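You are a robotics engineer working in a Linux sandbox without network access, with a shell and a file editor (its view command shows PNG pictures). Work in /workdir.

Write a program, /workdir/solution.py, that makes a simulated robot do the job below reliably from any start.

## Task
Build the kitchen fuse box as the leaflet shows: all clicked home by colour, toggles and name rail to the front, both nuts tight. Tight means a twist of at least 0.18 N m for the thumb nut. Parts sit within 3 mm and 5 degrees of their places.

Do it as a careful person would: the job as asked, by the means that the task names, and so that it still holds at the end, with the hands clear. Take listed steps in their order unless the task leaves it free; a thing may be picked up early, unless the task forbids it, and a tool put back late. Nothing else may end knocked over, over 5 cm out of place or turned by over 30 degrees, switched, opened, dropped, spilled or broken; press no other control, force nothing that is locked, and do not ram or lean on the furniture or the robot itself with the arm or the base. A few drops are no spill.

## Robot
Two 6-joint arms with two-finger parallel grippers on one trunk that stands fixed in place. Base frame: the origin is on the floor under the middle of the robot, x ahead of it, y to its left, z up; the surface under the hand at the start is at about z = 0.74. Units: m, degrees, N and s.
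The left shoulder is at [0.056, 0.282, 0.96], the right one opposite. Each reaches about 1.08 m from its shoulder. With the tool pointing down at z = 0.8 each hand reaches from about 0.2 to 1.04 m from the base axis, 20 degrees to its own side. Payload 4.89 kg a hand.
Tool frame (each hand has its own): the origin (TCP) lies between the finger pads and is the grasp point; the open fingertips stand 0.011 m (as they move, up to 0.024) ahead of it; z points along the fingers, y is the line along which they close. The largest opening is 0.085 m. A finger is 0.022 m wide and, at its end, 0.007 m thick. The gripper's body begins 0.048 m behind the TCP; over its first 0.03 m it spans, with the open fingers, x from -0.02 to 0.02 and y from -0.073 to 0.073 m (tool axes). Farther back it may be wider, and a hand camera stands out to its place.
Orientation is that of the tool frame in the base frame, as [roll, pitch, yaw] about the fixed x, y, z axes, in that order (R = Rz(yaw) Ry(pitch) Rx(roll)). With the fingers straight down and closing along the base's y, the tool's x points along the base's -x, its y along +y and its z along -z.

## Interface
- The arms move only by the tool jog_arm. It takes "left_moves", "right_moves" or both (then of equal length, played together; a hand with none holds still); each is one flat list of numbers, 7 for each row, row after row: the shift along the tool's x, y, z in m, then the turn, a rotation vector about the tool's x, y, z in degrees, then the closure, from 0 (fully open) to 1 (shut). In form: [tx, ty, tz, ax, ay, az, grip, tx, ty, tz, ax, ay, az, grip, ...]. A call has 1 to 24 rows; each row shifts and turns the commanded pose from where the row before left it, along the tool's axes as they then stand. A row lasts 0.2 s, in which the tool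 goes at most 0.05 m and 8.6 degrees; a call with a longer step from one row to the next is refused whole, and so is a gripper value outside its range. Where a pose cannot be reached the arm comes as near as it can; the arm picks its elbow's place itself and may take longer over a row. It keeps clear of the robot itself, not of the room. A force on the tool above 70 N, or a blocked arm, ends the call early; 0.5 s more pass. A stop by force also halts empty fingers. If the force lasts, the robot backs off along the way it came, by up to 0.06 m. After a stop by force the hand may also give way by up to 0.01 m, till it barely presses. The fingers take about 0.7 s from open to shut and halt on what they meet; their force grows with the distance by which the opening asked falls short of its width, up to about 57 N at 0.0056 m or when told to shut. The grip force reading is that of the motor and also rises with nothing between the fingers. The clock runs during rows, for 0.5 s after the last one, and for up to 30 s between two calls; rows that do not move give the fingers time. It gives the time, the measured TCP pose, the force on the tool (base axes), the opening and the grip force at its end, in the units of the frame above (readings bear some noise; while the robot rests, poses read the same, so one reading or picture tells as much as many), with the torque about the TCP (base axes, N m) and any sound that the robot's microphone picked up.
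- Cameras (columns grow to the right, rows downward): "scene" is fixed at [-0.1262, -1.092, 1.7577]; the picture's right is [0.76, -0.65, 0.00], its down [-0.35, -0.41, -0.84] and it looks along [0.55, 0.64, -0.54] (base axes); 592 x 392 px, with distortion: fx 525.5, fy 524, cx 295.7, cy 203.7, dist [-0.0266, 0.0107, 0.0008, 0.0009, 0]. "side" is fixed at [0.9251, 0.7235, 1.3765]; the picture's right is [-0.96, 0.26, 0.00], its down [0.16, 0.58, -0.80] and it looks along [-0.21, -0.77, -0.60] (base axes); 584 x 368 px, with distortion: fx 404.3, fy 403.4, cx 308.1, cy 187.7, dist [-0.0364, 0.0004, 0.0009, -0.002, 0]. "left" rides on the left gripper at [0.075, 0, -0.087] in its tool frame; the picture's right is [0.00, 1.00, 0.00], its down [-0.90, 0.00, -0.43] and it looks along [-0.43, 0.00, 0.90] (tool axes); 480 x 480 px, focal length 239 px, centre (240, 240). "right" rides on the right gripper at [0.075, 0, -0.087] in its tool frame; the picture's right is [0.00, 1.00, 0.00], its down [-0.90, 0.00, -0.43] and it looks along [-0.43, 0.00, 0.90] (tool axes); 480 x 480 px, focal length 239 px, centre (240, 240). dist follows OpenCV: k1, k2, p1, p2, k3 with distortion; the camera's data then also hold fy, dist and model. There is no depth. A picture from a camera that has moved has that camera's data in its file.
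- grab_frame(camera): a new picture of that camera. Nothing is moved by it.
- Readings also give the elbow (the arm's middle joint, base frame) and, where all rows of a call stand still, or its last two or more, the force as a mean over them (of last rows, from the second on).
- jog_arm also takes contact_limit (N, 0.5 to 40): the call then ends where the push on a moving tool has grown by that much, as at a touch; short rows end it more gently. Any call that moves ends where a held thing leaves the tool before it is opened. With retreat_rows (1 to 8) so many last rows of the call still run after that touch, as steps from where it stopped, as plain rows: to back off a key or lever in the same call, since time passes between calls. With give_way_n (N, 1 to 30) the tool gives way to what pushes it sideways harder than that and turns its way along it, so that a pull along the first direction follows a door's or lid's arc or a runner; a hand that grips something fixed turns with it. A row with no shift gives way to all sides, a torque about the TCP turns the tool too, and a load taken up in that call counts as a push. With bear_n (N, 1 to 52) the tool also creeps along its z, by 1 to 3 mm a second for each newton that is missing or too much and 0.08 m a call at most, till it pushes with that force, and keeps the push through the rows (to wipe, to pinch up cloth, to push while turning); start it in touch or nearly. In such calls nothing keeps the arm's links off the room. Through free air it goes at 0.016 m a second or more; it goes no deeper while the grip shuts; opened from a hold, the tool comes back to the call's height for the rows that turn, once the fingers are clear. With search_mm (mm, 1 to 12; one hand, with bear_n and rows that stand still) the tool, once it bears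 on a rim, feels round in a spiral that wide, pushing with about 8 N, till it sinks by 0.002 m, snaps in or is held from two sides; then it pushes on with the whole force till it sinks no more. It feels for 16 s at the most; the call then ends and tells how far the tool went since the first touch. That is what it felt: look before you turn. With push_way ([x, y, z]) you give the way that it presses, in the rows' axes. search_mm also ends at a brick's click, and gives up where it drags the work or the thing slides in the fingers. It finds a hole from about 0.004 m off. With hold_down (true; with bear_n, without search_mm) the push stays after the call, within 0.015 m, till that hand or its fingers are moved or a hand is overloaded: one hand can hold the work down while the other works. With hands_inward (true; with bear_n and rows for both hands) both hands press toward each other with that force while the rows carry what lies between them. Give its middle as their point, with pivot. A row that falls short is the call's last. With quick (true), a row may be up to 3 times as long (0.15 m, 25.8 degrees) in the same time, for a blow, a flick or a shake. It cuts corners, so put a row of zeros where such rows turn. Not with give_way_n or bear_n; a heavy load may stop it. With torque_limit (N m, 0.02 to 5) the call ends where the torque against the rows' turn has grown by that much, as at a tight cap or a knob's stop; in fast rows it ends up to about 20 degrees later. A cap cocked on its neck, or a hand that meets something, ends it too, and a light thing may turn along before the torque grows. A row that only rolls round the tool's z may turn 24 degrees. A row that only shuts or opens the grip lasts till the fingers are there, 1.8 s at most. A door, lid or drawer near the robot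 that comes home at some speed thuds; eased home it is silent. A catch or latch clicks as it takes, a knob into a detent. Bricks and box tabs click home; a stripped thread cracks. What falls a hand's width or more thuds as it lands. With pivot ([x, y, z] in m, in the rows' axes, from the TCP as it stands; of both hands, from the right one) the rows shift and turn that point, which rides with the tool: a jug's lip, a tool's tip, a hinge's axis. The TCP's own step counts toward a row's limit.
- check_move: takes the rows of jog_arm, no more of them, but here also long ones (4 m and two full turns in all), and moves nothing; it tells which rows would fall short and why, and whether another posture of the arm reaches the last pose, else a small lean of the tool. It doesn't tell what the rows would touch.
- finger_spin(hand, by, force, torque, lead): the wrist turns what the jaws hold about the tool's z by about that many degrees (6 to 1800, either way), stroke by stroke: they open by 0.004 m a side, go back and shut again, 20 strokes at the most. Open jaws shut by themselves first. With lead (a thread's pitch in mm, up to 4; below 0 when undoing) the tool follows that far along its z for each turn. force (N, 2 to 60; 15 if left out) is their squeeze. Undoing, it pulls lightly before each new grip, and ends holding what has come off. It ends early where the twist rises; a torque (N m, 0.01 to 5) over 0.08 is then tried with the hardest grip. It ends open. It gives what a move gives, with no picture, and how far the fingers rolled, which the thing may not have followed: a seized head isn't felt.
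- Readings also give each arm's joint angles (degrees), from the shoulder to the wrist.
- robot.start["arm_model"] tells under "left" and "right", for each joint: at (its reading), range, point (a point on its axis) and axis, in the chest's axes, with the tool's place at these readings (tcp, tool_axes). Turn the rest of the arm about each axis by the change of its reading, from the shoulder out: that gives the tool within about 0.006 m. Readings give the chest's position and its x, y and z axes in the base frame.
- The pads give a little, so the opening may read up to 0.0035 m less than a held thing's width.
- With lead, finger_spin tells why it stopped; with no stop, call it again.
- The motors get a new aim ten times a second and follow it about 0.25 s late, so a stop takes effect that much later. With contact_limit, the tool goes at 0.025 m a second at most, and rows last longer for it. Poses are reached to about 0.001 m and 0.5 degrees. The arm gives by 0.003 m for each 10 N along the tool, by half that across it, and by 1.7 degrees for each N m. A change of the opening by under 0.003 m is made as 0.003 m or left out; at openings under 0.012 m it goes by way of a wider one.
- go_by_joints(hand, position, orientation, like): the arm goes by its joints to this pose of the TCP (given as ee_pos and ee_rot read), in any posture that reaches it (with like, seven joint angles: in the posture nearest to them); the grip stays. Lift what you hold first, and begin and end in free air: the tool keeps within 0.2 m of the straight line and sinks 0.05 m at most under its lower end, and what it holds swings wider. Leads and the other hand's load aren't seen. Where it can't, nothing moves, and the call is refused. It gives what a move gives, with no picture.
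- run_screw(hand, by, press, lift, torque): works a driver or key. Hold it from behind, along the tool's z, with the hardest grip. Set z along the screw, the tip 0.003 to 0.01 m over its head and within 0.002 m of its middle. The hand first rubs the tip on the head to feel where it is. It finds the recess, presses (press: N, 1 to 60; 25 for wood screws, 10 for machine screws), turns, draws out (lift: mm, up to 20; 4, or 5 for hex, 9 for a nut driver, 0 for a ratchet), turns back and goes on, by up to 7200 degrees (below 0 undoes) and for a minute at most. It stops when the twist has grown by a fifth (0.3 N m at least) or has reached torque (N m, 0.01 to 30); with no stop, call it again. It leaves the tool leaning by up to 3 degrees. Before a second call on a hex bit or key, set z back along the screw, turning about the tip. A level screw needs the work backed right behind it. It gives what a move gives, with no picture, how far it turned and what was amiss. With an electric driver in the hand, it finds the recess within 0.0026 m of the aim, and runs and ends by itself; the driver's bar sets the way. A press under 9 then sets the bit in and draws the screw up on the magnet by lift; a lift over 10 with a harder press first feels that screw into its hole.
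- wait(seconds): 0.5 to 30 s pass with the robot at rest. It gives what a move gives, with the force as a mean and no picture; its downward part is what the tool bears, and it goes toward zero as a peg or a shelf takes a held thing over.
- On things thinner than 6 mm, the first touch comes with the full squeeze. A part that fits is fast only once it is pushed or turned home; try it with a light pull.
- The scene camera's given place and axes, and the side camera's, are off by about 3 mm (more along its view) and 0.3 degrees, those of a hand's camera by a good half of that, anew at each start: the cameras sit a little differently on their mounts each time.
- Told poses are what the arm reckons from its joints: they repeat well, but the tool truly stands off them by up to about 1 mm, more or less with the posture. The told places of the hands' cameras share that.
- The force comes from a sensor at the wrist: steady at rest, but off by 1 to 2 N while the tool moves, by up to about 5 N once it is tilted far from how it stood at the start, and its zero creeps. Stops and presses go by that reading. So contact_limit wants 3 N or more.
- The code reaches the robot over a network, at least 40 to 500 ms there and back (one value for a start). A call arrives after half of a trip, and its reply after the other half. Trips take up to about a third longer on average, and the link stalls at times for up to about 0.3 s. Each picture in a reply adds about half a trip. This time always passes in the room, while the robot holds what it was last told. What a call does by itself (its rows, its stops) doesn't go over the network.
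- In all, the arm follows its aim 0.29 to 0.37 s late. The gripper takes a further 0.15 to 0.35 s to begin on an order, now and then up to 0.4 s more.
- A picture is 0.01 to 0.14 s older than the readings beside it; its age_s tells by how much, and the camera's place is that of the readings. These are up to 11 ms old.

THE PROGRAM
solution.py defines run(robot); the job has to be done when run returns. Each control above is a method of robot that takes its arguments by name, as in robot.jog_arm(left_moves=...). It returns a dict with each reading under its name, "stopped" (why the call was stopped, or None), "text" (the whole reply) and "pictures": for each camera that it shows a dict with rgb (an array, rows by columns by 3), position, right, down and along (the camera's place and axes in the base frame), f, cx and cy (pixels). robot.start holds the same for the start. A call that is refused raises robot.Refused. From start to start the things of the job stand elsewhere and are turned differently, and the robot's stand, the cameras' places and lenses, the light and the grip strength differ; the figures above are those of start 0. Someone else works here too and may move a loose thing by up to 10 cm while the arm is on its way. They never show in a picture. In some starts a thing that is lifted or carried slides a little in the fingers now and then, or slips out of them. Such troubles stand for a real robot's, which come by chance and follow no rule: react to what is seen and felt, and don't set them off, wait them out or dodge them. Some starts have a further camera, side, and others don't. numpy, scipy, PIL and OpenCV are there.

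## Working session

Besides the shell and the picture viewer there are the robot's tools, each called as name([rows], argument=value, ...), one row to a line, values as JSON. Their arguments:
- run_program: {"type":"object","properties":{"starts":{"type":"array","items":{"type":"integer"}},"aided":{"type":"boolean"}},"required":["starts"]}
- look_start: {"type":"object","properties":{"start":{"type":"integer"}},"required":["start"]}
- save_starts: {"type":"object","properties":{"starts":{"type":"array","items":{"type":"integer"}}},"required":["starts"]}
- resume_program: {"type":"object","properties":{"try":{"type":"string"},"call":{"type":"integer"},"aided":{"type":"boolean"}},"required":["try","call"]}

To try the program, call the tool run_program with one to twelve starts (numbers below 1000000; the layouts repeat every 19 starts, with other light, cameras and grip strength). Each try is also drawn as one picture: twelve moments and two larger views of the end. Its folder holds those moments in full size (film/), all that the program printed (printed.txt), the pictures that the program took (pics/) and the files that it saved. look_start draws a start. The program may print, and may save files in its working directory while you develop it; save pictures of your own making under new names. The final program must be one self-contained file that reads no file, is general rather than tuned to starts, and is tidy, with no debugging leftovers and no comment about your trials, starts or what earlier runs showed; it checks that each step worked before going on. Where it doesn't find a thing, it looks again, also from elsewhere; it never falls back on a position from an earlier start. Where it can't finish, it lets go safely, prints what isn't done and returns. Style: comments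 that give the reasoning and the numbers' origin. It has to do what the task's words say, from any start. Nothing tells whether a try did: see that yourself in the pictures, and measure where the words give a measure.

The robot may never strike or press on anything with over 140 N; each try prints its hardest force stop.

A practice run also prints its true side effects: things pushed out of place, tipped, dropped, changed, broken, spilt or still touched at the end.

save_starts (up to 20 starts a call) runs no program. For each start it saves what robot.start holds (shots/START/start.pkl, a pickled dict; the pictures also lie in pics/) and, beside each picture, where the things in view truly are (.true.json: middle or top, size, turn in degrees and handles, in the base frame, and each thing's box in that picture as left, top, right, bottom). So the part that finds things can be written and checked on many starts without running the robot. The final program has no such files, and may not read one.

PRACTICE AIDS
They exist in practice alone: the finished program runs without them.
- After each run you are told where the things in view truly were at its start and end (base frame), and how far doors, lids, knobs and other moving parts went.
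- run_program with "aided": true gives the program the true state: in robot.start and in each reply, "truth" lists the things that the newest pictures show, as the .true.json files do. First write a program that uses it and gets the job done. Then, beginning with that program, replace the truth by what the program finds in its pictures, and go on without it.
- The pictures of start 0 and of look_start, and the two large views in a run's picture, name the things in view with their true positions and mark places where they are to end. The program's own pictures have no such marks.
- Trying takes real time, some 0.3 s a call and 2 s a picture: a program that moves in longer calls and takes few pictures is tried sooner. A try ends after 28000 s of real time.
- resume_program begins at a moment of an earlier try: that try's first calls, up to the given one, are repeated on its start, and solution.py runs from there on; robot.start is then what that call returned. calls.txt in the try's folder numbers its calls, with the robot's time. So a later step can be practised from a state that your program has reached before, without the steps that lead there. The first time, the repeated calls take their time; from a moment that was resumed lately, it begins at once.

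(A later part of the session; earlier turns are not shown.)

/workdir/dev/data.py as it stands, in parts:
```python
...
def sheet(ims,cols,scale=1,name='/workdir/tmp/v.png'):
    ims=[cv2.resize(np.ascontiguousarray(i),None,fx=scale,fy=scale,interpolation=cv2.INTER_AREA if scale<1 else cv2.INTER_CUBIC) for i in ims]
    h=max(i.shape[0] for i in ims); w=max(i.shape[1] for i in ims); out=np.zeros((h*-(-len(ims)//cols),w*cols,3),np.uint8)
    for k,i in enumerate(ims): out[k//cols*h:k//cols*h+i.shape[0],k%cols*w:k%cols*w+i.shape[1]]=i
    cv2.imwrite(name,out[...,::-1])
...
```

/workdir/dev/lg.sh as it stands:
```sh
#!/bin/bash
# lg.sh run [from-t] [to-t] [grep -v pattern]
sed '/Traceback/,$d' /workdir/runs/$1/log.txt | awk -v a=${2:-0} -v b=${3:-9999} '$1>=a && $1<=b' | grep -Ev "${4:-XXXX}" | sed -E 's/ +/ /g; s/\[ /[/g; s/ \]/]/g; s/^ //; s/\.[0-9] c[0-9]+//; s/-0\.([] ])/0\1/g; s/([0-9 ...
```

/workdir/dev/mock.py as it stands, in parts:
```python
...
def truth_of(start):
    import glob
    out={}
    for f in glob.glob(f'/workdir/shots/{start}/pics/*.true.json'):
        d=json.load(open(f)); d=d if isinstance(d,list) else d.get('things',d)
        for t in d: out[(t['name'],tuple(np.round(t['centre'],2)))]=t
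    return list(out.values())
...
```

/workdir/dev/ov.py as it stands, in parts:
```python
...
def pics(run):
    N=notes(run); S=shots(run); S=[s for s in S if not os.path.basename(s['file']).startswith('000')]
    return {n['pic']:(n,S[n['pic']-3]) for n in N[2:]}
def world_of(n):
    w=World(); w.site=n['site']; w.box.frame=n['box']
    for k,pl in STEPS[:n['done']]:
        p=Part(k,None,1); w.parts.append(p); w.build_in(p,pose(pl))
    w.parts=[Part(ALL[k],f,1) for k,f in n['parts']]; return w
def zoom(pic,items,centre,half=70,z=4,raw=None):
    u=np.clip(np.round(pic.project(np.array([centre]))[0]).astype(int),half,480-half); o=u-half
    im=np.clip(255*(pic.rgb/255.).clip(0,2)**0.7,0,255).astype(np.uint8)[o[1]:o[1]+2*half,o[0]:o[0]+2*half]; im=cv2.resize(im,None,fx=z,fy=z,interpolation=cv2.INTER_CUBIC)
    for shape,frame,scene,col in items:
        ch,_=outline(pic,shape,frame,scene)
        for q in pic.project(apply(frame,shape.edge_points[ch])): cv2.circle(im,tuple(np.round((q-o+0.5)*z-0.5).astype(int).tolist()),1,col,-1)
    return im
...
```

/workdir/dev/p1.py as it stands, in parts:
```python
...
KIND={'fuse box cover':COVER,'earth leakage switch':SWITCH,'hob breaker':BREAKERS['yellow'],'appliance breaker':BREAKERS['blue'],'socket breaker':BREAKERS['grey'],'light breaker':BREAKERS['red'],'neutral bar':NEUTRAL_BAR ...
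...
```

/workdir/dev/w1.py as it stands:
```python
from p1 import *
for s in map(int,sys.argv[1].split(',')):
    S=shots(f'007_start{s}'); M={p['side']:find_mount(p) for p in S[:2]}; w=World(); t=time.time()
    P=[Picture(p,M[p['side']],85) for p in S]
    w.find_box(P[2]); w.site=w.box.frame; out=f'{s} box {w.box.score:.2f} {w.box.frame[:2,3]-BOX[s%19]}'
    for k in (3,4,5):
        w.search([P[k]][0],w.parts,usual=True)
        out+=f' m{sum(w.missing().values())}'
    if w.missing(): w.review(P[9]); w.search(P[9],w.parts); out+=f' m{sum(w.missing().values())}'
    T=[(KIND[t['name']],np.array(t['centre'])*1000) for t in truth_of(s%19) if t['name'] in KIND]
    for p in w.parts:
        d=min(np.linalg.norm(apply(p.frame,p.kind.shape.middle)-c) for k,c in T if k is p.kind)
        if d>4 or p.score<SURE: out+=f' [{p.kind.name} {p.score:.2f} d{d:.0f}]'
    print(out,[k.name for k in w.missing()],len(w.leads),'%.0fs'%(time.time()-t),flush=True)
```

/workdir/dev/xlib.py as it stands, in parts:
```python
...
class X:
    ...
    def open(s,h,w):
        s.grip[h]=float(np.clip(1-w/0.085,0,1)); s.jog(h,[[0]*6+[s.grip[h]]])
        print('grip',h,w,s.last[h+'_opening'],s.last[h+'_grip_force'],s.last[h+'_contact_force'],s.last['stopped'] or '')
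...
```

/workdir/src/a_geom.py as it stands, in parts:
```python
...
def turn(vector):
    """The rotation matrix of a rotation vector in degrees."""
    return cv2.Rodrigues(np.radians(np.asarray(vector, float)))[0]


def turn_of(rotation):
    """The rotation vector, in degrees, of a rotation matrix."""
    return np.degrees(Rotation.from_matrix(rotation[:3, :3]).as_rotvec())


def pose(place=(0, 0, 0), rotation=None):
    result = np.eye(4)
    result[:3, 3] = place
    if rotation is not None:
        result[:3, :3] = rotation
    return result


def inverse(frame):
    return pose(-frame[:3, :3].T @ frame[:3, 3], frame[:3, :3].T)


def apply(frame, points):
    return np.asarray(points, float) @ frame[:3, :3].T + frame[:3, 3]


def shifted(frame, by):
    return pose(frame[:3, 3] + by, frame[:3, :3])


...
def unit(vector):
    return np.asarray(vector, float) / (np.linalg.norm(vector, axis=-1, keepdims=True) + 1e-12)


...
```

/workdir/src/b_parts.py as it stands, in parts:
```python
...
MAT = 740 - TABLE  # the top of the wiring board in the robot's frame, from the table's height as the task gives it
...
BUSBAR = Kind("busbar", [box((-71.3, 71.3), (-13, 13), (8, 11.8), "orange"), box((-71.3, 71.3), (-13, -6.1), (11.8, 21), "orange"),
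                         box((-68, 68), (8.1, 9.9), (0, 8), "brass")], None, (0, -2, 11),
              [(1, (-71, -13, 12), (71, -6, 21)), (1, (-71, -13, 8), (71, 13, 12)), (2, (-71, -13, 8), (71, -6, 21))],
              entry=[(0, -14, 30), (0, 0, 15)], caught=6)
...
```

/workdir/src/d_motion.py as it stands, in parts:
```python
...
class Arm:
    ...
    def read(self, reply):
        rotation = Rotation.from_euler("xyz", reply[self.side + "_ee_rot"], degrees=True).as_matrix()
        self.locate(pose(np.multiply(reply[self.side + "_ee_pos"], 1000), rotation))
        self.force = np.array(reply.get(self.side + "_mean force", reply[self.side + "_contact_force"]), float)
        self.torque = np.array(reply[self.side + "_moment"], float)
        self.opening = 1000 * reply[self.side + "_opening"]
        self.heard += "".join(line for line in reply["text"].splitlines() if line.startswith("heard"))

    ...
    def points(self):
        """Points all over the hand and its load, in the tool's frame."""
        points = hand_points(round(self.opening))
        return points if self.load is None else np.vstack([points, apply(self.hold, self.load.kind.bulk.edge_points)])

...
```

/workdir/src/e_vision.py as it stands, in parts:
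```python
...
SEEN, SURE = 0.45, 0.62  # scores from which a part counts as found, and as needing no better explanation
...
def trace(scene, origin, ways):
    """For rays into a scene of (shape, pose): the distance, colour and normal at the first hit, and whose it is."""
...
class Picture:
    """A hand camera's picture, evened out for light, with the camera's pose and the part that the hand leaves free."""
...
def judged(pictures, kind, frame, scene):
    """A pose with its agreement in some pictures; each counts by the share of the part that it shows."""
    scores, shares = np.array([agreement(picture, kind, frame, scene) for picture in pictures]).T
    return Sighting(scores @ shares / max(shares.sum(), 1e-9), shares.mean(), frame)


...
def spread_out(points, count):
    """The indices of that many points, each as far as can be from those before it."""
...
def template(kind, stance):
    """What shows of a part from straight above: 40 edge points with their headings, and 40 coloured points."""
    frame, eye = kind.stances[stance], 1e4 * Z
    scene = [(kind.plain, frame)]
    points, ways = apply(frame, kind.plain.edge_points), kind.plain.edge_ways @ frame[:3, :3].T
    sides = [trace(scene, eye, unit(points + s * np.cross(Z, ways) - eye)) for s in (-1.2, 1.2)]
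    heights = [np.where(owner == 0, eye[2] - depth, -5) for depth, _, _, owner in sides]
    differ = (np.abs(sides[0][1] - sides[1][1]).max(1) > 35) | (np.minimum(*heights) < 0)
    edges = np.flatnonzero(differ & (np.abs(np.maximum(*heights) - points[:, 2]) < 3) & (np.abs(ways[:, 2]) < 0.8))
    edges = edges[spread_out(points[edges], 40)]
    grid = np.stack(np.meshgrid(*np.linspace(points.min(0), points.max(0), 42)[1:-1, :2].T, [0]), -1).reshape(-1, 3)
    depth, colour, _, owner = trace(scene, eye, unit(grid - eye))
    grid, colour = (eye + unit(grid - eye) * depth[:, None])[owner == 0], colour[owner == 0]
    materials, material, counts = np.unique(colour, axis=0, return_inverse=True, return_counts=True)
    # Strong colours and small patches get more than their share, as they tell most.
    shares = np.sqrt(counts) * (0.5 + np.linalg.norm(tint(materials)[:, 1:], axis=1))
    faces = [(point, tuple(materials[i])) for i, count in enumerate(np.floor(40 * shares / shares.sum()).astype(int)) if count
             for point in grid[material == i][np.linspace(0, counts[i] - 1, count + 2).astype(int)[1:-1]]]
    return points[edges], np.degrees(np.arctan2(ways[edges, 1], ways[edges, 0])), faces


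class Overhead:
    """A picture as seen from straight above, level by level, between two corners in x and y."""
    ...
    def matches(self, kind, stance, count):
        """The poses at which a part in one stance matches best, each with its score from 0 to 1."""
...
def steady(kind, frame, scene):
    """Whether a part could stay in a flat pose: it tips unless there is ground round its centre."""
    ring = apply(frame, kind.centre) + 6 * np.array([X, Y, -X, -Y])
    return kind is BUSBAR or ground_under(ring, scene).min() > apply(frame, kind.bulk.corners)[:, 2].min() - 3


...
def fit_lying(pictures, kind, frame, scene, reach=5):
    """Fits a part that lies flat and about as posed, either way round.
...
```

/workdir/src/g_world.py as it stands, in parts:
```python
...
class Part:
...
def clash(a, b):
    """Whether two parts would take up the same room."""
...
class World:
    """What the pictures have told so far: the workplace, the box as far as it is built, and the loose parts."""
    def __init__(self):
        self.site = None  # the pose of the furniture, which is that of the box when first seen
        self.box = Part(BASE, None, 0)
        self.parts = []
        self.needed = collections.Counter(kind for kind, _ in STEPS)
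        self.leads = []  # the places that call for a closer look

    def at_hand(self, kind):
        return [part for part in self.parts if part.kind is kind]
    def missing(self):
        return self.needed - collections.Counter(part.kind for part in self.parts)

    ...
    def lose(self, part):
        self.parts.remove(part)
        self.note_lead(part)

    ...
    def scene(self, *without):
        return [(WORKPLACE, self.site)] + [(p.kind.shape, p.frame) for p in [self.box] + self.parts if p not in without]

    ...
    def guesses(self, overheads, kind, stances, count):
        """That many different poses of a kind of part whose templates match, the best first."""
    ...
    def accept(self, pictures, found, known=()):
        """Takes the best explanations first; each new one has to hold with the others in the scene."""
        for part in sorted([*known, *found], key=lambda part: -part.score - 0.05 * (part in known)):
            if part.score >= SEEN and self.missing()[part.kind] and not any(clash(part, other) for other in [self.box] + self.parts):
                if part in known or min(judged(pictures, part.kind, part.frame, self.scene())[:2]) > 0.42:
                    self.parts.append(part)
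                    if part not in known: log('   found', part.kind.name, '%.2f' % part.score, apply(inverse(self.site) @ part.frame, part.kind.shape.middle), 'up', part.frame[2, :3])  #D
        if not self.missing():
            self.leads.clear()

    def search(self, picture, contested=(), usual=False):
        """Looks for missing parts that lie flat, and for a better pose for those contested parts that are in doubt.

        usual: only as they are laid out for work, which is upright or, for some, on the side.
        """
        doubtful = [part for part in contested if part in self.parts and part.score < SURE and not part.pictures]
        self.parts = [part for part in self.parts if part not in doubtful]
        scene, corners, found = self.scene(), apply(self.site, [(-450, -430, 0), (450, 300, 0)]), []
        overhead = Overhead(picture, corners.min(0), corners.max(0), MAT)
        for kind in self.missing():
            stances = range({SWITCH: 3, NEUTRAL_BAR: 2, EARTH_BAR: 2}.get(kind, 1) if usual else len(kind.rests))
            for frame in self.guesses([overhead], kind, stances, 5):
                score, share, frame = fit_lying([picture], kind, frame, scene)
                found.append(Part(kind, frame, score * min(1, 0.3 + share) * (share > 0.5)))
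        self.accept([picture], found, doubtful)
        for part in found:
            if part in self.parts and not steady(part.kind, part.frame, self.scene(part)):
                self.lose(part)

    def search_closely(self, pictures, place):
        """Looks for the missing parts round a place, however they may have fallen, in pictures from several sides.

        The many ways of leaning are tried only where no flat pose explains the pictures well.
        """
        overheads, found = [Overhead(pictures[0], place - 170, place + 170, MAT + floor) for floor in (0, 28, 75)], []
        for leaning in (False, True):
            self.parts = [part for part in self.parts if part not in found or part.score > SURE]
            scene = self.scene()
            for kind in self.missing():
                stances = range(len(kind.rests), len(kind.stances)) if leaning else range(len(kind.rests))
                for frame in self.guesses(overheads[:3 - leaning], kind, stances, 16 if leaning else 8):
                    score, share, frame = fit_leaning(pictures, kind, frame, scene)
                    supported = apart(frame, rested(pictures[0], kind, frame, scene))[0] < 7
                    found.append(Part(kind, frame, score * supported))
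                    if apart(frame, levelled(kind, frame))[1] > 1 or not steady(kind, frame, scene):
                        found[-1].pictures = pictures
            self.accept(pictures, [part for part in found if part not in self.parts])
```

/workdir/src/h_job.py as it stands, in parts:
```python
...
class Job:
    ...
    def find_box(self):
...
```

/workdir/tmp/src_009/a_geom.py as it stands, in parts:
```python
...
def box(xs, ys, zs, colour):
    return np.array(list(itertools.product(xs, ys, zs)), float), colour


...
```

```bash
cd /workdir/dev; export OMP_NUM_THREADS=1 OPENBLAS_NUM_THREADS=1
cat > w2.py <<'E'
# replay the survey pictures of a run with the present code
from ov import *
for run in sys.argv[1:]:
    P=pics(run); w=World(); t=time.time(); out=run; L=int(run.split('start')[1])%19
    ks=[k for k in sorted(P) if not P[k][0]['load'] and P[k][0]['opening']>84 and P[k][0]['t']<32][:4]
    pc=[Picture(P[k][1],P[k][0]['mount'],85) for k in ks]
    w.find_box(pc[0]); w.site=w.box.frame; out+=f' box {w.box.score:.2f} {w.box.frame[:2,3]-BOX[L]}'
    for p in pc[1:]:
        w.search(p,w.parts,usual=True); out+=f' m{sum(w.missing().values())}'
    T=[(KIND[t['name']],np.array(t['centre'])*1000) for t in truth_of(L) if t['name'] in KIND]
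    for p in w.parts:
        d=min(np.linalg.norm(apply(p.frame,p.kind.shape.middle)-c) for k,c in T if k is p.kind)
        if d>4 or p.score<SURE: out+=f' [{p.kind.name} {p.score:.2f} d{d:.0f}]'
    print(out,[k.name for k in w.missing()],len(w.leads),'%.0fs'%(time.time()-t),flush=True)
E
(timeout 500 python w2.py 008_start38 008_start40 008_start44 008_start47 009_start51 > ../tmp/a.txt 2>&1 &); timeout 500 python w2.py 009_start56 009_start57 009_start59 009_start63 009_start66; sleep 8; cat ../tmp/a.txt
```

```text
find_box 0.63 1.00 [856.  -51.6 750.8]
   found grey breaker 0.82 [258.7  79.5  36. ] up [-0. -0.  1.]
   found earth leakage switch 0.73 [198.3 -38.1  17.5] up [ 1. -0. -0.]
   found grey breaker 0.71 [374.1 -51.2  36.1] up [-0. -0.  1.]
   found yellow breaker 0.69 [329.5  79.3  36. ] up [-0.  0.  1.]
   found blue breaker 0.68 [189.   79.8  36. ] up [0. 0. 1.]
   found blue breaker 0.66 [268.8 -50.7  36. ] up [ 0. -0.  1.]
   found red breaker 0.66 [320.9 -51.   36. ] up [-0. -0.  1.]
   found earth bar 0.61 [-76.4 181.2   7. ] up [-0.  1.  0.]
   found neutral bar 0.49 [ 13.4 160.6   7. ] up [0. 1. 0.]
   found cover 0.77 [-277.2   90.2   36.5] up [ 0. -0.  1.]
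   found thumb nut 0.70 [-190.1  -25.7    7. ] up [-0.  0.  1.]
   found neutral bar 0.65 [ 12.8 160.9   7. ] up [0. 1. 0.]
   found thumb nut 0.59 [-188.7  -29.8   21. ] up [0. 0. 1.]
009_start56 box 0.63 [ 1.  -1.6] m4 m2 m1 [earth bar 0.61 d2] [thumb nut 0.59 d14] ['busbar'] 0 11s
find_box 0.80 1.00 [756.5  -0.9 750.8]
   found earth leakage switch 0.81 [ 197.  -109.6   17.5] up [ 1. -0. -0.]
   found grey breaker 0.79 [375.3 -50.5  36.1] up [0. 0. 1.]
   found red breaker 0.77 [322.1 -50.6  36. ] up [0. 0. 1.]
   found grey breaker 0.77 [260.   79.7  36. ] up [-0.  0.  1.]
   found yellow breaker 0.77 [330.3  79.7  36. ] up [0. 0. 1.]
   found blue breaker 0.76 [270.1 -50.5  36.1] up [-0. -0.  1.]
   found earth bar 0.76 [-25.9 139.6   7. ] up [-0.  1.  0.]
   found blue breaker 0.76 [190.1  79.8  36. ] up [0. 0. 1.]
   found neutral bar 0.70 [ 33.3 162.9   7. ] up [-0.  1.  0.]
   found cover 0.86 [-277.3   89.7   36.4] up [0. 0. 1.]
   found thumb nut 0.84 [-208.9  -39.9    7. ] up [-0.  0.  1.]
   found thumb nut 0.77 [-189.8 -101.3    7. ] up [-0. -0.  1.]
009_start57 box 0.80 [ 1.5 -0.9] m4 m3 m1 ['busbar'] 0 8s
find_box 0.83 1.00 [654.9 -50.1 750.8]
   found grey breaker 0.83 [260.3  81.2  36. ] up [0. 0. 1.]
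   found blue breaker 0.78 [190.6  81.2  36. ] up [ 0. -0.  1.]
   found grey breaker 0.77 [375.8 -49.2  36.1] up [-0. -0.  1.]
   found yellow breaker 0.76 [330.7  81.2  36. ] up [ 0. -0.  1.]
   found blue breaker 0.73 [270.5 -49.1  36. ] up [-0. -0.  1.]
   found red breaker 0.71 [322.6 -49.1  36.1] up [ 0. -0.  1.]
   found earth leakage switch 0.66 [199.9 -49.   36. ] up [-0. -0.  1.]
   found neutral bar 0.61 [ 60.5 155.8  11.2] up [-0.  0.  1.]
   found thumb nut 0.69 [-189.9  -99.4    7. ] up [-0.  0.  1.]
   found earth bar 0.63 [-120.1  142.8    7. ] up [ 0.  1. -0.]
   found thumb nut 0.60 [-189.8  -39.3    7. ] up [-0.  0.  1.]
   found cover 0.92 [-276.6   89.9   36.6] up [-0. -0.  1.]
009_start59 box 0.83 [-0.1 -0.1] m5 m2 m1 [neutral bar 0.61 d1] [thumb nut 0.60 d1] ['busbar'] 0 10s
find_box 0.85 1.00 [655.7 -50.5 750.8]
   found grey breaker 0.83 [260.2  80.9  36. ] up [-0.  0.  1.]
   found blue breaker 0.78 [190.1  80.8  36. ] up [ 0. -0.  1.]
   found yellow breaker 0.74 [330.3  81.   36. ] up [0. 0. 1.]
   found red breaker 0.74 [322.3 -49.5  36. ] up [0. 0. 1.]
   found blue breaker 0.74 [270.1 -49.5  36.1] up [0. 0. 1.]
   found grey breaker 0.73 [375.6 -49.6  36.1] up [0. 0. 1.]
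   found earth leakage switch 0.73 [ 245.9 -132.8   17.5] up [ 1. -0.  0.]
   found neutral bar 0.60 [ 71.  131.7   7. ] up [-0.  1. -0.]
   found thumb nut 0.74 [-190.4 -100.     7. ] up [-0.  0.  1.]
   found neutral bar 0.73 [ 70.8 131.7   7. ] up [-0.  1.  0.]
   found thumb nut 0.65 [-183.4  -48.     7. ] up [-0.  0.  1.]
   found cover 0.93 [-277.    89.4   36.5] up [-0.  0.  1.]
009_start63 box 0.85 [ 0.7 -0.5] m5 m3 m2 ['earth bar', 'busbar'] 0 9s
find_box 0.67 0.98 [ 857.2 -100.6  750.8]
   found grey breaker 0.81 [259.5  79.5  36. ] up [-0.  0.  1.]
   found earth leakage switch 0.78 [ 168.4 -109.2   17.5] up [1. 0. 0.]
   found grey breaker 0.78 [374.9 -51.3  36.1] up [ 0. -0.  1.]
   found blue breaker 0.75 [189.5  79.5  36. ] up [0. 0. 1.]
   found yellow breaker 0.74 [330.1  79.4  36. ] up [-0.  0.  1.]
   found red breaker 0.74 [321.7 -51.3  36.1] up [-0.  0.  1.]
   found blue breaker 0.71 [269.4 -51.2  36.1] up [ 0. -0.  1.]
   found earth bar 0.68 [-34.2 189.3   7. ] up [-0.  1.  0.]
   found neutral bar 0.51 [158.5 133.6   7. ] up [ 0.  1. -0.]
   found cover 0.82 [-277.9   89.4   36.5] up [0. 0. 1.]
   found neutral bar 0.75 [159.4 133.5   7. ] up [0. 1. 0.]
   found thumb nut 0.85 [-190.7  -40.8    7. ] up [0. 0. 1.]
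   found thumb nut 0.61 [-191.2 -101.     7. ] up [0. 0. 1.]
009_start66 box 0.67 [ 2.2 -0.6] m4 m3 m1 [thumb nut 0.61 d1] ['busbar'] 0 8s
find_box 0.83 1.00 [753.7   0.1 750.7]
   found grey breaker 0.84 [260.1  80.8  36. ] up [-0. -0.  1.]
   found grey breaker 0.80 [375.2 -49.6  36.1] up [-0. -0.  1.]
   found blue breaker 0.79 [189.7  80.8  36. ] up [-0. -0.  1.]
   found yellow breaker 0.78 [329.8  80.8  36. ] up [-0. -0.  1.]
   found blue breaker 0.77 [269.9 -49.7  36. ] up [-0.  0.  1.]
   found red breaker 0.75 [321.9 -49.6  36.1] up [-0. -0.  1.]
   found earth bar 0.90 [-26.  140.4   7. ] up [-0.  1.  0.]
   found neutral bar 0.86 [ 32.9 163.5   7. ] up [-0.  1.  0.]
   found earth leakage switch 0.78 [ 197.3 -109.8   17.6] up [ 1.  0. -0.]
008_start38 box 0.83 [-1.3  0.1] m7 m4 m4 ['busbar', 'cover', 'thumb nut'] 0 11s
find_box 0.80 1.00 [655.3 -50.7 750.7]
   found grey breaker 0.84 [259.9  79.6  36. ] up [-0. -0.  1.]
   found blue breaker 0.78 [189.9  79.7  36. ] up [-0. -0.  1.]
   found red breaker 0.77 [321.3 -50.1  36. ] up [-0.  0.  1.]
   found grey breaker 0.76 [374.4 -50.1  36. ] up [-0. -0.  1.]
   found blue breaker 0.76 [269.6 -50.   36. ] up [-0. -0.  1.]
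   found earth leakage switch 0.74 [199.8 -50.1  36. ] up [0. 0. 1.]
   found yellow breaker 0.74 [329.4  79.6  36. ] up [-0. -0.  1.]
   found earth bar 0.76 [-120.   142.1    7. ] up [0. 1. 0.]
   found neutral bar 0.60 [ 59.6 154.6  11.1] up [-0.  0.  1.]
   found neutral bar 0.70 [ 59.1 153.8  11.1] up [-0.  0.  1.]
   found thumb nut 0.69 [-190.   -40.4    7. ] up [0. 0. 1.]
   found thumb nut 0.55 [-190.1 -100.2    7. ] up [0. 0. 1.]
008_start40 box 0.80 [ 0.3 -0.7] m6 m4 m2 [thumb nut 0.55 d1] ['busbar', 'cover'] 0 9s
find_box 0.82 1.00 [655.7 -48.9 750.7]
   found grey breaker 0.82 [260.3  81.   36. ] up [-0. -0.  1.]
   found grey breaker 0.78 [375.2 -49.3  36.1] up [-0. -0.  1.]
   found blue breaker 0.77 [190.   81.1  36. ] up [-0.  0.  1.]
   found blue breaker 0.77 [270.1 -49.2  36. ] up [-0. -0.  1.]
   found yellow breaker 0.76 [330.2  81.   36. ] up [-0.  0.  1.]
   found red breaker 0.73 [322.1 -49.2  36. ] up [-0. -0.  1.]
   found neutral bar 0.60 [ 70.7 132.3   7. ] up [0. 1. 0.]
   found neutral bar 0.86 [ 70.4 131.9   7. ] up [-0.  1.  0.]
   found thumb nut 0.76 [-183.5  -47.6    7. ] up [0. 0. 1.]
   found earth bar 0.72 [  -3.3 -144.7    7. ] up [ 0.  1. -0.]
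   found thumb nut 0.65 [-190.5  -99.6    7. ] up [-0.  0.  1.]
008_start44 box 0.82 [0.7 1.1] m6 m6 m4 ['earth bar', 'earth leakage switch', 'busbar', 'cover'] 1 14s
find_box 0.66 0.36 [ 854.8 -100.   750.8]
Traceback (most recent call last):
  File "/workdir/dev/w2.py", line 7, in <module>
    w.find_box(pc[0]); w.site=w.box.frame; out+=f' box {w.box.score:.2f} {w.box.frame[:2,3]-BOX[L]}'
                                                                          ~~~~~~~~~~~^^^^^^
TypeError: 'NoneType' object is not subscriptable
```

```bash
cd /workdir/dev; export OMP_NUM_THREADS=1 OPENBLAS_NUM_THREADS=1; cat dimfit.py | head -50; for r in 009_start51 009_start57 009_start59; do ./lg.sh $r 0 2000 xxxx | grep -n -A12 "STEP busbar" | head -16; done
cat > /tmp/bb.py <<'E'
import sys; sys.path.insert(0,'/workdir/dev'); sys.argv=sys.argv[:1]
from ov import *
ims=[]
for run in ('009_start51','009_start57','009_start59'):
    P=pics(run); n,s=P[6]; pic=Picture(s,n['mount'],85); w=world_of(P[7][0]); w.parts=[p for p in w.parts if p.kind is not BUSBAR]
    t=[np.array(t['centre'])*1000 for t in n['truth'] if t['name']=='comb busbar'][0]
    f=pose(rotation=turn(-90*Z)); f=shifted(f,t-apply(f,BUSBAR.shape.middle)); scene=w.scene()
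    print(run,apply(inverse(w.site),f[:3,3]),[t for t in n['truth'] if t['name']=='comb busbar'][0],judged([pic],BUSBAR,f,scene)[:2])
    r=fit_lying([pic],BUSBAR,f,scene); print(r[:2],(r.frame-f)[:3,3])
    ims+= [zoom(pic,[],t,80,3),zoom(pic,[(BUSBAR.shape,r.frame,scene,(255,0,255))],t,80,3)]
sheet(ims[0::2]+ims[1::2],3,0.8)
E
python /tmp/bb.py
```

```text
from v3 import *
def dimfit(make,P,obs,rounds=3):
    """make(**P)->solids ; obs = list of [pic, frame, scene]"""
    keys=list(P)
    for r in range(rounds):
        sh=Shape(make(**P),spacing=2); H=np.eye(len(keys))*0.5; g=np.zeros(len(keys)); res=[]
        D=[]
        for k in keys:
            c=np.vstack([c for c,_ in make(**{**P,k:P[k]+0.1})]); D.append((c[sh.ends[:,0]]*(1-sh.shares)+c[sh.ends[:,1]]*sh.shares-sh.edge_points)/0.1)
        D=np.array(D)
        for o in obs:
            pic,f,scene=o; f=o[1]=fit(pic,sh,f,scene,(3,3,1.0,0.5,0.5,3),3); ch,con=outline(pic,sh,f,scene)
            if len(ch)<30: continue
            pts=apply(f,sh.edge_points[ch]); px,n,gain=pic.crossings(pts,sh.edge_ways[ch]@f[:3,:3].T); pl,cl=pic.steps(px,n,con,2)
            tr=np.tanh(cl)/(1+(pl/1.0)**2)**2; b=tr.argmax(1); e=pl[np.arange(len(b)),b]; w=tr.max(1)*np.clip(np.linalg.norm(con,axis=1)/0.6,0.3,1)*min(1,60/len(ch))/0.16
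            J=np.c_[np.einsum('kni,ni->nk',D[:,ch]@f[:3,:3].T,gain),gain,np.radians(np.cross(pts-apply(f,sh.middle),gain))]
            A=J.T*w@J; A[-6:,-6:]+=np.diag(np.power([3,3,0.6,0.4,0.4,3],-2.)); bb=J.T@(w*e); K=A[:-6,-6:]@np.linalg.inv(A[-6:,-6:])
            H+=A[:-6,:-6]-K@A[-6:,:-6]; g+=bb[:-6]-K@bb[-6:]; res+=list(abs(e[tr.max(1)>0.1]))
        d=np.linalg.solve(H,g); P={k:P[k]+v for k,v in zip(keys,d)}
    print('median',np.median(res).round(2),'n',len(obs),{k:(round(float(P[k]),2),round(float(s),2)) for k,s in zip(keys,np.sqrt(np.diag(np.linalg.inv(H))))}); return P
def pics():
    for s in SURVEYS[:8]:
        S=shots(f'007_start{s}'); M={p['side']:find_mount(p) for p in S[:2]}
        for p in S[3:]: yield s,Picture(p,M[p['side']],85)
    for f in sorted(glob.glob('../runs/004_start2/*.pkl')):
        p=pickle.load(open(f,'rb')); yield 2,Picture(p,find_mount(p),85)
def dev(half,nose,y,ny,nz0,sh,top,tx,t0,t1,tz,s0,s1,fi,fz,sy,sr,sx,colour):
    xs=(-half,half)
    feet=[box((1-half,half-1),ys,(0,fz),'white') for ys in both((fi,y))]
    return feet+[box(xs,(-y,y),(fz,nz0),'white'),box(xs,(-y,s0),(nz0,sh),'white'),box(xs,(s1,-ny),(nz0,sh),'white'),box(xs,(ny,y),(nz0,sh),'white'),
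      box((-nose,nose),(-ny,ny),(nz0,top),colour),box((-tx,tx),(t0,t1),(top,tz),'black')]+[cylinder(x,sy,sr,(sh-1,sh+.2),'black',8) for x in((0,) if colour!='white' else (-sx,sx))]
if __name__=='__main__':
    obs={k:[] for k in(BREAKERS['blue'],BREAKERS['red'],SWITCH)}
    for s,pic in pics():
        B=pose((*BOX[s%19],750.8),turn(-90*Z)); T=[(kk,pose((*c[:2],750.8),turn(-90*Z))) for kk,c in truths(s) if 'breaker' in kk.name or kk is SWITCH and s==2]
        for kind,f in T:
            m=apply(f,kind.shape.middle)
            if kind in obs and np.linalg.norm(m-pic.eye)<270 and pic.shows(pic.project(m[None]))[0]:
                obs[kind].append([pic,f,[(WORKPLACE,B),(BASE.shape,B)]+[(k2.shape,f2) for k2,f2 in T if f2 is not f]])
    for kind,o in obs.items():
        h=17.3 if kind is SWITCH else 8.4; col='white' if kind is SWITCH else kind.name.split()[0]
        dimfit(lambda **P:dev(**P,colour=col),dict(half=h,nose=h-.1,y=41,ny=22.5,nz0=32,sh=44,top=66,tx=h-3.2,t0=-15.4,t1=-8.6,tz=72.5,s0=-34.7,s1=-31.3,fi=17.9,fz=6.7,sy=32,sr=3,sx=9),o)
241:409 STEP busbar
242-409 plan busbar left seat (0, 0) cost 54 tests 8/270 room 6.0 6.0 zone 0 lean 6 0 w 7.0 23 17 tip [0 -9.5 15]
243-419 pic 64 left
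244-419 review busbar 0.49 0.9 [0.11 1.4 -2.0] [2 5.1 -1.0]
245-423 at [0.7 -0.0 -0.0]
246-424 shut 7.0 [-4.8 1.03 2.3]
247-424 pic 65 left true-est [30.8 -0.5 -0.6] tilt 2
248-429 pic 66 left true-est [29.9 -0.89 0.5] tilt 2
249-429 box 0.64 0.7 [-0.91 0.14 0.7] [-0.02 0.0 -0.2]
250-429 held 0.48 other 0.54 moved [0.21 0.1 -0.1] [-3.2 -0.03 0.2] [0.0 -6.78 0.0]
251-432 pic 67 left true-est [29.8 -1.48 0.3] tilt 3
252-432 box 0.63 0.7 [-0.99 0.03 0.9] [-0.0 -0.0 -0.2]
253-432 held 0.50 other 0.55 moved [-0.0 -0.0 -0.0] [-0.1 -0.0 -0.5] [-0.1 -0.5 -0.1]
262:462 STEP busbar
263-462 plan busbar right seat (0, 0) cost 44 tests 6/272 room 6.0 6.0 zone 0 lean 7 0 w 7.0 23 17 tip [21 -9.5 15]
264-466 pic 69 right
265-466 review busbar 0.86 0.9 [-2.0 -1.1 -0.1] [0.08 7.46 0.1]
266-466 TROUBLE the busbar is not as it was seen
267-468 plan busbar left seat (0, 0) cost 56 tests 16/292 room 6.0 6.0 zone 0 lean 0 0 w 7.0 23 17 tip [0 -9.5 15]
268-480 pic 70 left
269-480 review busbar 0.85 0.9 [0.6 1.24 0.0] [0 -0.01 0.0]
270-480 review thumb nut 0.35 1.0 [0.65 0.3 -0.0] [0.0 -0.02 0]
271-484 at [-0.94 0.66 0.8]
272-485 shut 6.7 [-0.74 0.07 0.5]
273-485 pic 71 left true-est [-1.4 0.7 -0.1] tilt 0
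274-491 pic 72 left true-est [-1.15 1.58 0.5] tilt 1
217:431 STEP busbar
218-431 plan busbar right seat (0, 0) cost 23 tests 6/456 room 6.0 6.0 zone 0 lean 2 0 w 7.0 23 17 tip [0 -9.5 15]
219-436 pic 61 right
220-436 review busbar 0.88 0.9 [-0.37 0.3 -1.3] [-1.43 1.39 0.2]
221-436 review thumb nut 0.09 0.9 [-1.74 2.02 0.0] [0 0 0]
222-441 at [-0.52 0.09 0.2]
223-443 shut 6.7 [-0.6 -0.12 0.3]
224-443 pic 62 right true-est [1.61 0.2 -0.8] tilt 0
225-449 pic 63 right true-est [1.2 -0.0 -0.5] tilt 0
226-449 box 0.71 0.7 [1.33 1.07 0.7] [-0.03 0.05 0]
227-449 held 0.57 other 0.77 moved [0.18 0.08 0.0] [0.61 0.11 3.9] [0.12 0.64 0.1]
228-454 pic 64 right true-est [0.83 0.1 -4.4] tilt 1
229-454 box 0.67 0.7 [1.21 1.16 0.7] [-0.03 0.0 -0.0]
009_start51 [-317.   -78.8   12.8] {'name': 'comb busbar', 'centre': [0.726, 0.315, 0.774], 'size': [0.142, 0.026, 0.021], 'yaw': -90.0, 'tilt': 0, 'foot_top_z': [0.764, 0.785]} (np.float64(0.2044649773717815), np.float64(1.0))
(np.float64(0.5825457319098633), np.float64(1.0)) [ 1.6  0.4 -0.1]
009_start57 [-315.8  -80.8   12.8] {'name': 'comb busbar', 'centre': [0.676, 0.315, 0.774], 'size': [0.142, 0.026, 0.021], 'yaw': -90.0, 'tilt': 0, 'foot_top_z': [0.764, 0.785]} (np.float64(0.4701790053809721), np.float64(1.0))
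(np.float64(0.6974622651404256), np.float64(1.0)) [ 0.7 -0.6 -0.1]
009_start59 [-314.9  -79.5   12.8] {'name': 'comb busbar', 'centre': [0.576, 0.265, 0.774], 'size': [0.142, 0.026, 0.021], 'yaw': -90.0, 'tilt': 0, 'foot_top_z': [0.764, 0.785]} (np.float64(0.6331546777038722), np.float64(1.0))
(np.float64(0.7212611371492907), np.float64(1.0)) [ 0.4  0.2 -0.1]
```

View /workdir/tmp/v.png

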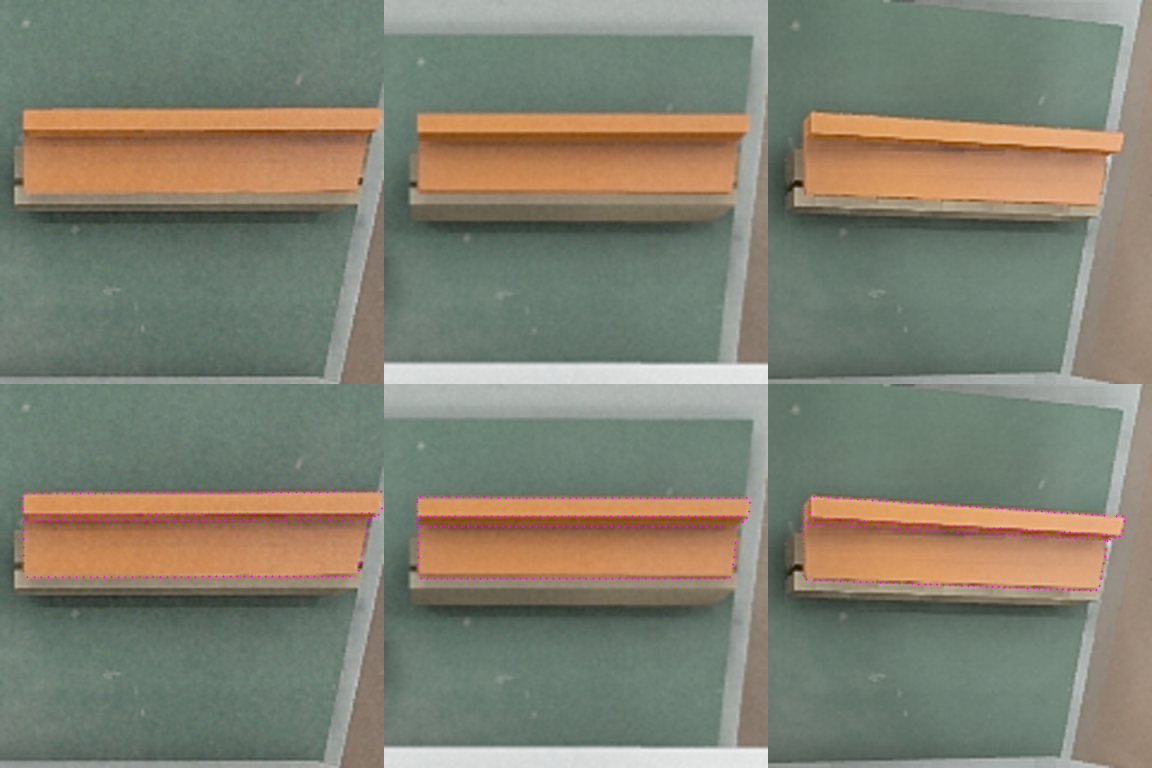

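```bash
cd /workdir/dev; export OMP_NUM_THREADS=1 OPENBLAS_NUM_THREADS=1; cat > /tmp/bb.py <<'E'
import sys; sys.path.insert(0,'/workdir/dev'); sys.argv=sys.argv[:1]
from ov import *
for run in ('009_start51','009_start57','009_start59','009_start56'):
    P=pics(run); n,s=P[6]; pic=Picture(s,n['mount'],85); w=world_of(P[7][0]); w.parts=[p for p in w.parts if p.kind is not BUSBAR]
    scene,corners=w.scene(),apply(w.site,[(-450,-430,0),(450,300,0)]); o=Overhead(pic,corners.min(0),corners.max(0),MAT); I=inverse(w.site)
    print(run,[(round(m,2),(I@f)[:3,3],turn_of(I@f)) for m,f in o.matches(BUSBAR,0,3)])
    for f in w.guesses([o],BUSBAR,range(1),5):
        r=fit_lying([pic],BUSBAR,f,scene); print('  ',(I@f)[:3,3],turn_of(I@f),'->','%.2f %.2f'%r[:2],(I@r.frame)[:3,3],turn_of(I@r.frame))
E
python /tmp/bb.py
```

```text
009_start51 [(np.float64(0.95), array([-316.8,  -70.6,   12.5]), array([  -0. ,   -0. , -175.1])), (np.float64(0.74), array([-284.3,  -73.3,   12.5]), array([0. , 0. , 5.8])), (np.float64(0.7), array([-349.3,  -68. ,   12.5]), array([0. , 0. , 5.8]))]
   [-316.7  -70.6   12.7] [  -0.    -0.  -175.1] -> 0.26 1.00 [-317.3  -72.7   12.7] [0.  0.  3.3]
   [-284.3  -73.2   12.7] [0.  0.  5.8] -> 0.37 1.00 [-290.2  -76.    12.7] [ 0.  -0.   1.1]
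   [-349.2  -67.9   12.7] [0.  0.  5.8] -> 0.21 1.00 [-346.4  -74.9   12.7] [0.  0.  3.7]
009_start57 [(np.float64(0.97), array([-314.6,  -72.4,   12.5]), array([  -0. ,   -0. , -174.8])), (np.float64(0.73), array([-282.1,  -77.3,   12.5]), array([0. , 0. , 6.1])), (np.float64(0.71), array([-347.1,  -69.9,   12.5]), array([0. , 0. , 6.1]))]
   [-314.6  -72.3   12.7] [  -0.    -0.  -174.8] -> 0.33 1.00 [-315.5  -77.2   12.7] [ 0.  -0.   2.7]
   [-282.1  -77.2   12.7] [0.  0.  6.1] -> 0.43 1.00 [-278.9  -80.2   12.7] [-0. -0.  0.]
   [-347.1  -69.8   12.7] [0.  0.  6.1] -> 0.26 1.00 [-346.3  -79.3   12.7] [ 0. -0.  2.]
009_start59 [(np.float64(0.9), array([-309.2,  -72.2,   12.5]), array([  -0. ,   -0. , -174.7])), (np.float64(0.71), array([-276.7,  -74.6,   12.5]), array([0. , 0. , 6.2])), (np.float64(0.68), array([-341.7,  -74.8,   12.5]), array([  -0. ,   -0. , -174.7]))]
   [-309.2  -72.2   12.7] [  -0.    -0.  -174.7] -> 0.28 1.00 [-309.   -75.8   12.7] [-0.  -0.   3.9]
   [-276.7  -74.6   12.7] [0.  0.  6.2] -> 0.28 1.00 [-275.3  -76.4   12.7] [ 0.  -0.   2.5]
   [-341.6  -74.7   12.7] [  -0.    -0.  -174.7] -> 0.27 1.00 [-347.9  -72.2   12.7] [   0.     0.  -177.8]
009_start56 [(np.float64(0.96), array([-315.4,  -72.7,   12.5]), array([0., 0., 6.])), (np.float64(0.76), array([-283. ,  -75.2,   12.5]), array([0., 0., 6.])), (np.float64(0.73), array([-350.4,  -72.6,   12.5]), array([0., 0., 6.]))]
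   [-315.3  -72.7   12.7] [0. 0. 6.] -> 0.19 1.00 [-315.9  -72.7   12.7] [-0.  -0.   4.7]
   [-282.9  -75.2   12.7] [0. 0. 6.] -> 0.22 1.00 [-277.6  -76.4   12.7] [ 0.  -0.   2.2]
   [-350.3  -72.7   12.7] [0. 0. 6.] -> 0.21 1.00 [-351.9  -77.9   12.7] [-0.   0.   2.7]
```

```bash
cd /workdir/dev; export OMP_NUM_THREADS=1 OPENBLAS_NUM_THREADS=1; cat > /tmp/bb.py <<'E'
import sys; sys.path.insert(0,'/workdir/dev'); sys.argv=sys.argv[:1]
from ov import *
p,h,f=template(BUSBAR,0); print(np.c_[p,h].round(1).tolist()); print([(a.round(0).tolist(),b[0]) for a,b in f])
E
python /tmp/bb.py
```

```text
[[71.3, -5.8, 24.3, 90.0], [-71.3, 11.6, 24.3, -90.0], [-3.0, -13.0, 33.5, 180.0], [30.3, 13.0, 24.3, 0.0], [-42.5, -13.0, 33.5, 180.0], [-24.3, 13.0, 24.3, 0.0], [42.5, -13.0, 33.5, 180.0], [3.0, 13.0, 24.3, 0.0], [-69.8, -13.0, 33.5, 180.0], [54.6, 13.0, 24.3, 0.0], [-48.5, 13.0, 24.3, 0.0], [18.2, -13.0, 33.5, 180.0], [-24.3, -13.0, 33.5, 180.0], [71.3, 11.6, 24.3, 90.0], [60.7, -13.0, 33.5, 180.0], [-71.3, -2.9, 24.3, -90.0], [-57.6, -13.0, 33.5, 180.0], [-9.1, 13.0, 24.3, 0.0], [18.2, 13.0, 24.3, 0.0], [42.5, 13.0, 24.3, 0.0], [30.3, -13.0, 33.5, 180.0], [-36.4, 13.0, 24.3, 0.0], [71.3, -11.3, 33.5, 90.0], [-60.7, 13.0, 24.3, 0.0], [6.1, -13.0, 33.5, 180.0], [51.6, -13.0, 33.5, 180.0], [-12.1, -13.0, 33.5, 180.0], [-33.4, -13.0, 33.5, 180.0], [71.3, 2.9, 24.3, 90.0], [63.7, 13.0, 24.3, 0.0], [-18.2, 13.0, 24.3, 0.0], [-51.6, -13.0, 33.5, 180.0], [-42.5, 13.0, 24.3, 0.0], [-3.0, 13.0, 24.3, 0.0], [36.4, 13.0, 24.3, 0.0], [48.5, 13.0, 24.3, 0.0], [36.4, -13.0, 33.5, 180.0], [-63.7, -13.0, 33.5, 180.0], [-30.3, 13.0, 24.3, 0.0], [24.3, 13.0, 24.3, 0.0]]
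[([68.0, -12.0, 34.0], np.float64(205.0)), ([64.0, -12.0, 34.0], np.float64(205.0)), ([61.0, -11.0, 34.0], np.float64(205.0)), ([57.0, -10.0, 34.0], np.float64(205.0)), ([54.0, -10.0, 34.0], np.float64(205.0)), ([50.0, -9.0, 34.0], np.float64(205.0)), ([47.0, -9.0, 34.0], np.float64(205.0)), ([43.0, -8.0, 34.0], np.float64(205.0)), ([40.0, -7.0, 34.0], np.float64(205.0)), ([36.0, -7.0, 34.0], np.float64(205.0)), ([33.0, -6.0, 24.0], np.float64(205.0)), ([29.0, -5.0, 24.0], np.float64(205.0)), ([26.0, -5.0, 24.0], np.float64(205.0)), ([23.0, -4.0, 24.0], np.float64(205.0)), ([19.0, -3.0, 24.0], np.float64(205.0)), ([16.0, -3.0, 24.0], np.float64(205.0)), ([12.0, -2.0, 24.0], np.float64(205.0)), ([9.0, -2.0, 24.0], np.float64(205.0)), ([5.0, -1.0, 24.0], np.float64(205.0)), ([2.0, -0.0, 24.0], np.float64(205.0)), ([-2.0, 0.0, 24.0], np.float64(205.0)), ([-5.0, 1.0, 24.0], np.float64(205.0)), ([-9.0, 2.0, 24.0], np.float64(205.0)), ([-12.0, 2.0, 24.0], np.float64(205.0)), ([-16.0, 3.0, 24.0], np.float64(205.0)), ([-19.0, 3.0, 24.0], np.float64(205.0)), ([-23.0, 4.0, 24.0], np.float64(205.0)), ([-26.0, 5.0, 24.0], np.float64(205.0)), ([-29.0, 5.0, 24.0], np.float64(205.0)), ([-33.0, 6.0, 24.0], np.float64(205.0)), ([-36.0, 7.0, 24.0], np.float64(205.0)), ([-40.0, 7.0, 24.0], np.float64(205.0)), ([-43.0, 8.0, 24.0], np.float64(205.0)), ([-47.0, 9.0, 24.0], np.float64(205.0)), ([-50.0, 9.0, 24.0], np.float64(205.0)), ([-54.0, 10.0, 24.0], np.float64(205.0)), ([-57.0, 10.0, 24.0], np.float64(205.0)), ([-61.0, 11.0, 24.0], np.float64(205.0)), ([-64.0, 12.0, 24.0], np.float64(205.0)), ([-68.0, 12.0, 24.0], np.float64(205.0))]
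```

```bash
cd /workdir; python - <<'E'
p='src/e_vision.py'; s=open(p).read()
old=s[s.index("    grid = np.stack(np.meshgrid(*np.linspace(points.min(0), points.max(0), 42)"):s.index("    depth, colour, _, owner = trace(scene, eye, unit(grid - eye))")]
s=s.replace(old,"    grid = np.random.default_rng(0).uniform(points.min(0), points.max(0), (1200, 3)) * (1, 1, 0)\n")
old=s[s.index("             for point in grid[material == i][np.linspace"):s.index("    return points[edges], np.degrees(np.arctan2(ways[edges, 1]")]
s=s.replace(old,"             for point in grid[material == i][spread_out(grid[material == i][:3 * count], count)]]\n")
open(p,'w').write(s)
p='src/g_world.py'; s=open(p).read()
old=s[s.index("            for frame in self.guesses([overhead], kind, stances, 5):"):s.index("    def search_closely")]
new='''            for frame in self.guesses([overhead], kind, stances, 5):
                score, share, frame = fit_lying([picture], kind, frame, scene)
                # One picture cannot tell a part on top of another from that other one.
                grounded = apply(frame, kind.bulk.corners)[:, 2].min() < MAT + (15 if kind is BUSBAR else 3)
                found.append(Part(kind, frame, score * min(1, 0.3 + share) * (share > 0.5 and grounded)))
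        self.accept([picture], found, doubtful)
        for part in found:
            if part in self.parts and not steady(part.kind, part.frame, self.scene(part)):
                self.lose(part)
        self.glimpses += [part for part in found if part.score > 0.2 and part not in self.parts]

    def likely_places(self, kind):
        """Where something like a kind of part has been glimpsed that is nothing else, the most alike first."""
        places = []
        for part in sorted(self.glimpses, key=lambda part: -part.score):
            place = apply(part.frame, kind.centre)[:2]
            if part.kind is kind and all(np.linalg.norm(place - other) > 100 for other in places) and not any(clash(part, other) for other in self.parts):
                places.append(place)
        return places

'''
s=s.replace(old,new)
s=s.replace("        self.leads = []  # the places that call for a closer look\n","        self.leads = []  # the places that call for a closer look\n        self.glimpses = []  # what has looked somewhat like a missing part\n")
s=s.replace("""        if not self.missing():
            self.leads.clear()
""","""        if not self.missing():
            self.leads, self.glimpses = [], []
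""")
open(p,'w').write(s)
E
cd dev; export OMP_NUM_THREADS=1 OPENBLAS_NUM_THREADS=1; sed -i 's/^for run in sys.argv\[1:\]:/data.LAST["log"]=lambda *a:None\nfor run in sys.argv[1:]:/; s/len(w.leads),/len(w.leads),[[apply(inverse(w.site),(*q,0))[:2] for q in w.likely_places(k)] for k in w.missing()],/' w2.py
(timeout 500 python w2.py  009_start51 009_start56 009_start57 > ../tmp/a.txt 2>&1 ; timeout 300 python w1.py 19,20,23,24,25,26 >> ../tmp/a.txt 2>&1 ) & timeout 500 python w2.py  009_start59 009_start63 009_start66; python w1.py 27,28,30,33,35,36; wait; cat ../tmp/a.txt
```

```text
009_start59 box 0.83 [-0.1 -0.1] m5 m2 m0 [neutral bar 0.61 d1] [thumb nut 0.60 d1] [] 0 [] 11s
009_start63 box 0.85 [ 0.7 -0.5] m5 m3 m1 ['earth bar'] 0 [[array([ 65.8, 147.3])]] 8s
009_start66 box 0.67 [ 2.2 -0.6] m4 m3 m0 [thumb nut 0.61 d1] [] 0 [] 7s
27 box 0.76 [1.4 1.3] m6 m4 m4 m0 [busbar 0.58 d2] [] 0 13s
28 box 0.80 [-1.8 -0.5] m6 m5 m2 m1 ['busbar'] 0 13s
30 box 0.80 [-0.8 -2.1] m7 m5 m3 m1 ['earth leakage switch'] 1 13s
33 box 0.73 [ 1.3 -1.1] m7 m6 m5 m4 [neutral bar 0.60 d2] [busbar 0.59 d2] ['earth leakage switch', 'yellow breaker', 'grey breaker', 'cover'] 0 19s
35 box 0.80 [ 0.4 -1.5] m6 m5 m2 m2 ['earth leakage switch', 'grey breaker'] 1 15s
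36 box 0.80 [ 2.2 -1.1] m6 m5 m5 m2 ['earth bar', 'cover'] 0 11s
009_start51 box 0.83 [ 1.3 -1.7] m4 m3 m0 [busbar 0.58 d2] [] 0 [] 10s
009_start56 box 0.63 [ 1.  -1.6] m4 m2 m0 [earth bar 0.61 d2] [thumb nut 0.50 d1] [] 0 [] 10s
009_start57 box 0.80 [ 1.5 -0.9] m4 m3 m0 [] 0 [] 7s
19 box 0.81 [0.9 0.8] m7 m4 m4 m1 ['cover'] 0 13s
20 box 0.83 [-0.5  0.7] m6 m5 m5 m1 ['earth bar'] 0 12s
23 box 0.81 [-0.3 -1.9] m7 m6 m6 m1 [busbar 0.70 d4] ['earth leakage switch'] 1 14s
24 box 0.80 [-0.1 -2.2] m7 m6 m5 m2 ['earth bar', 'cover'] 0 13s
25 box 0.78 [0.9 0.2] m6 m6 m4 m3 ['earth bar', 'earth leakage switch', 'busbar'] 1 15s
26 box 0.76 [-0.  -1.3] m6 m5 m5 m1 ['cover'] 0 10s
```

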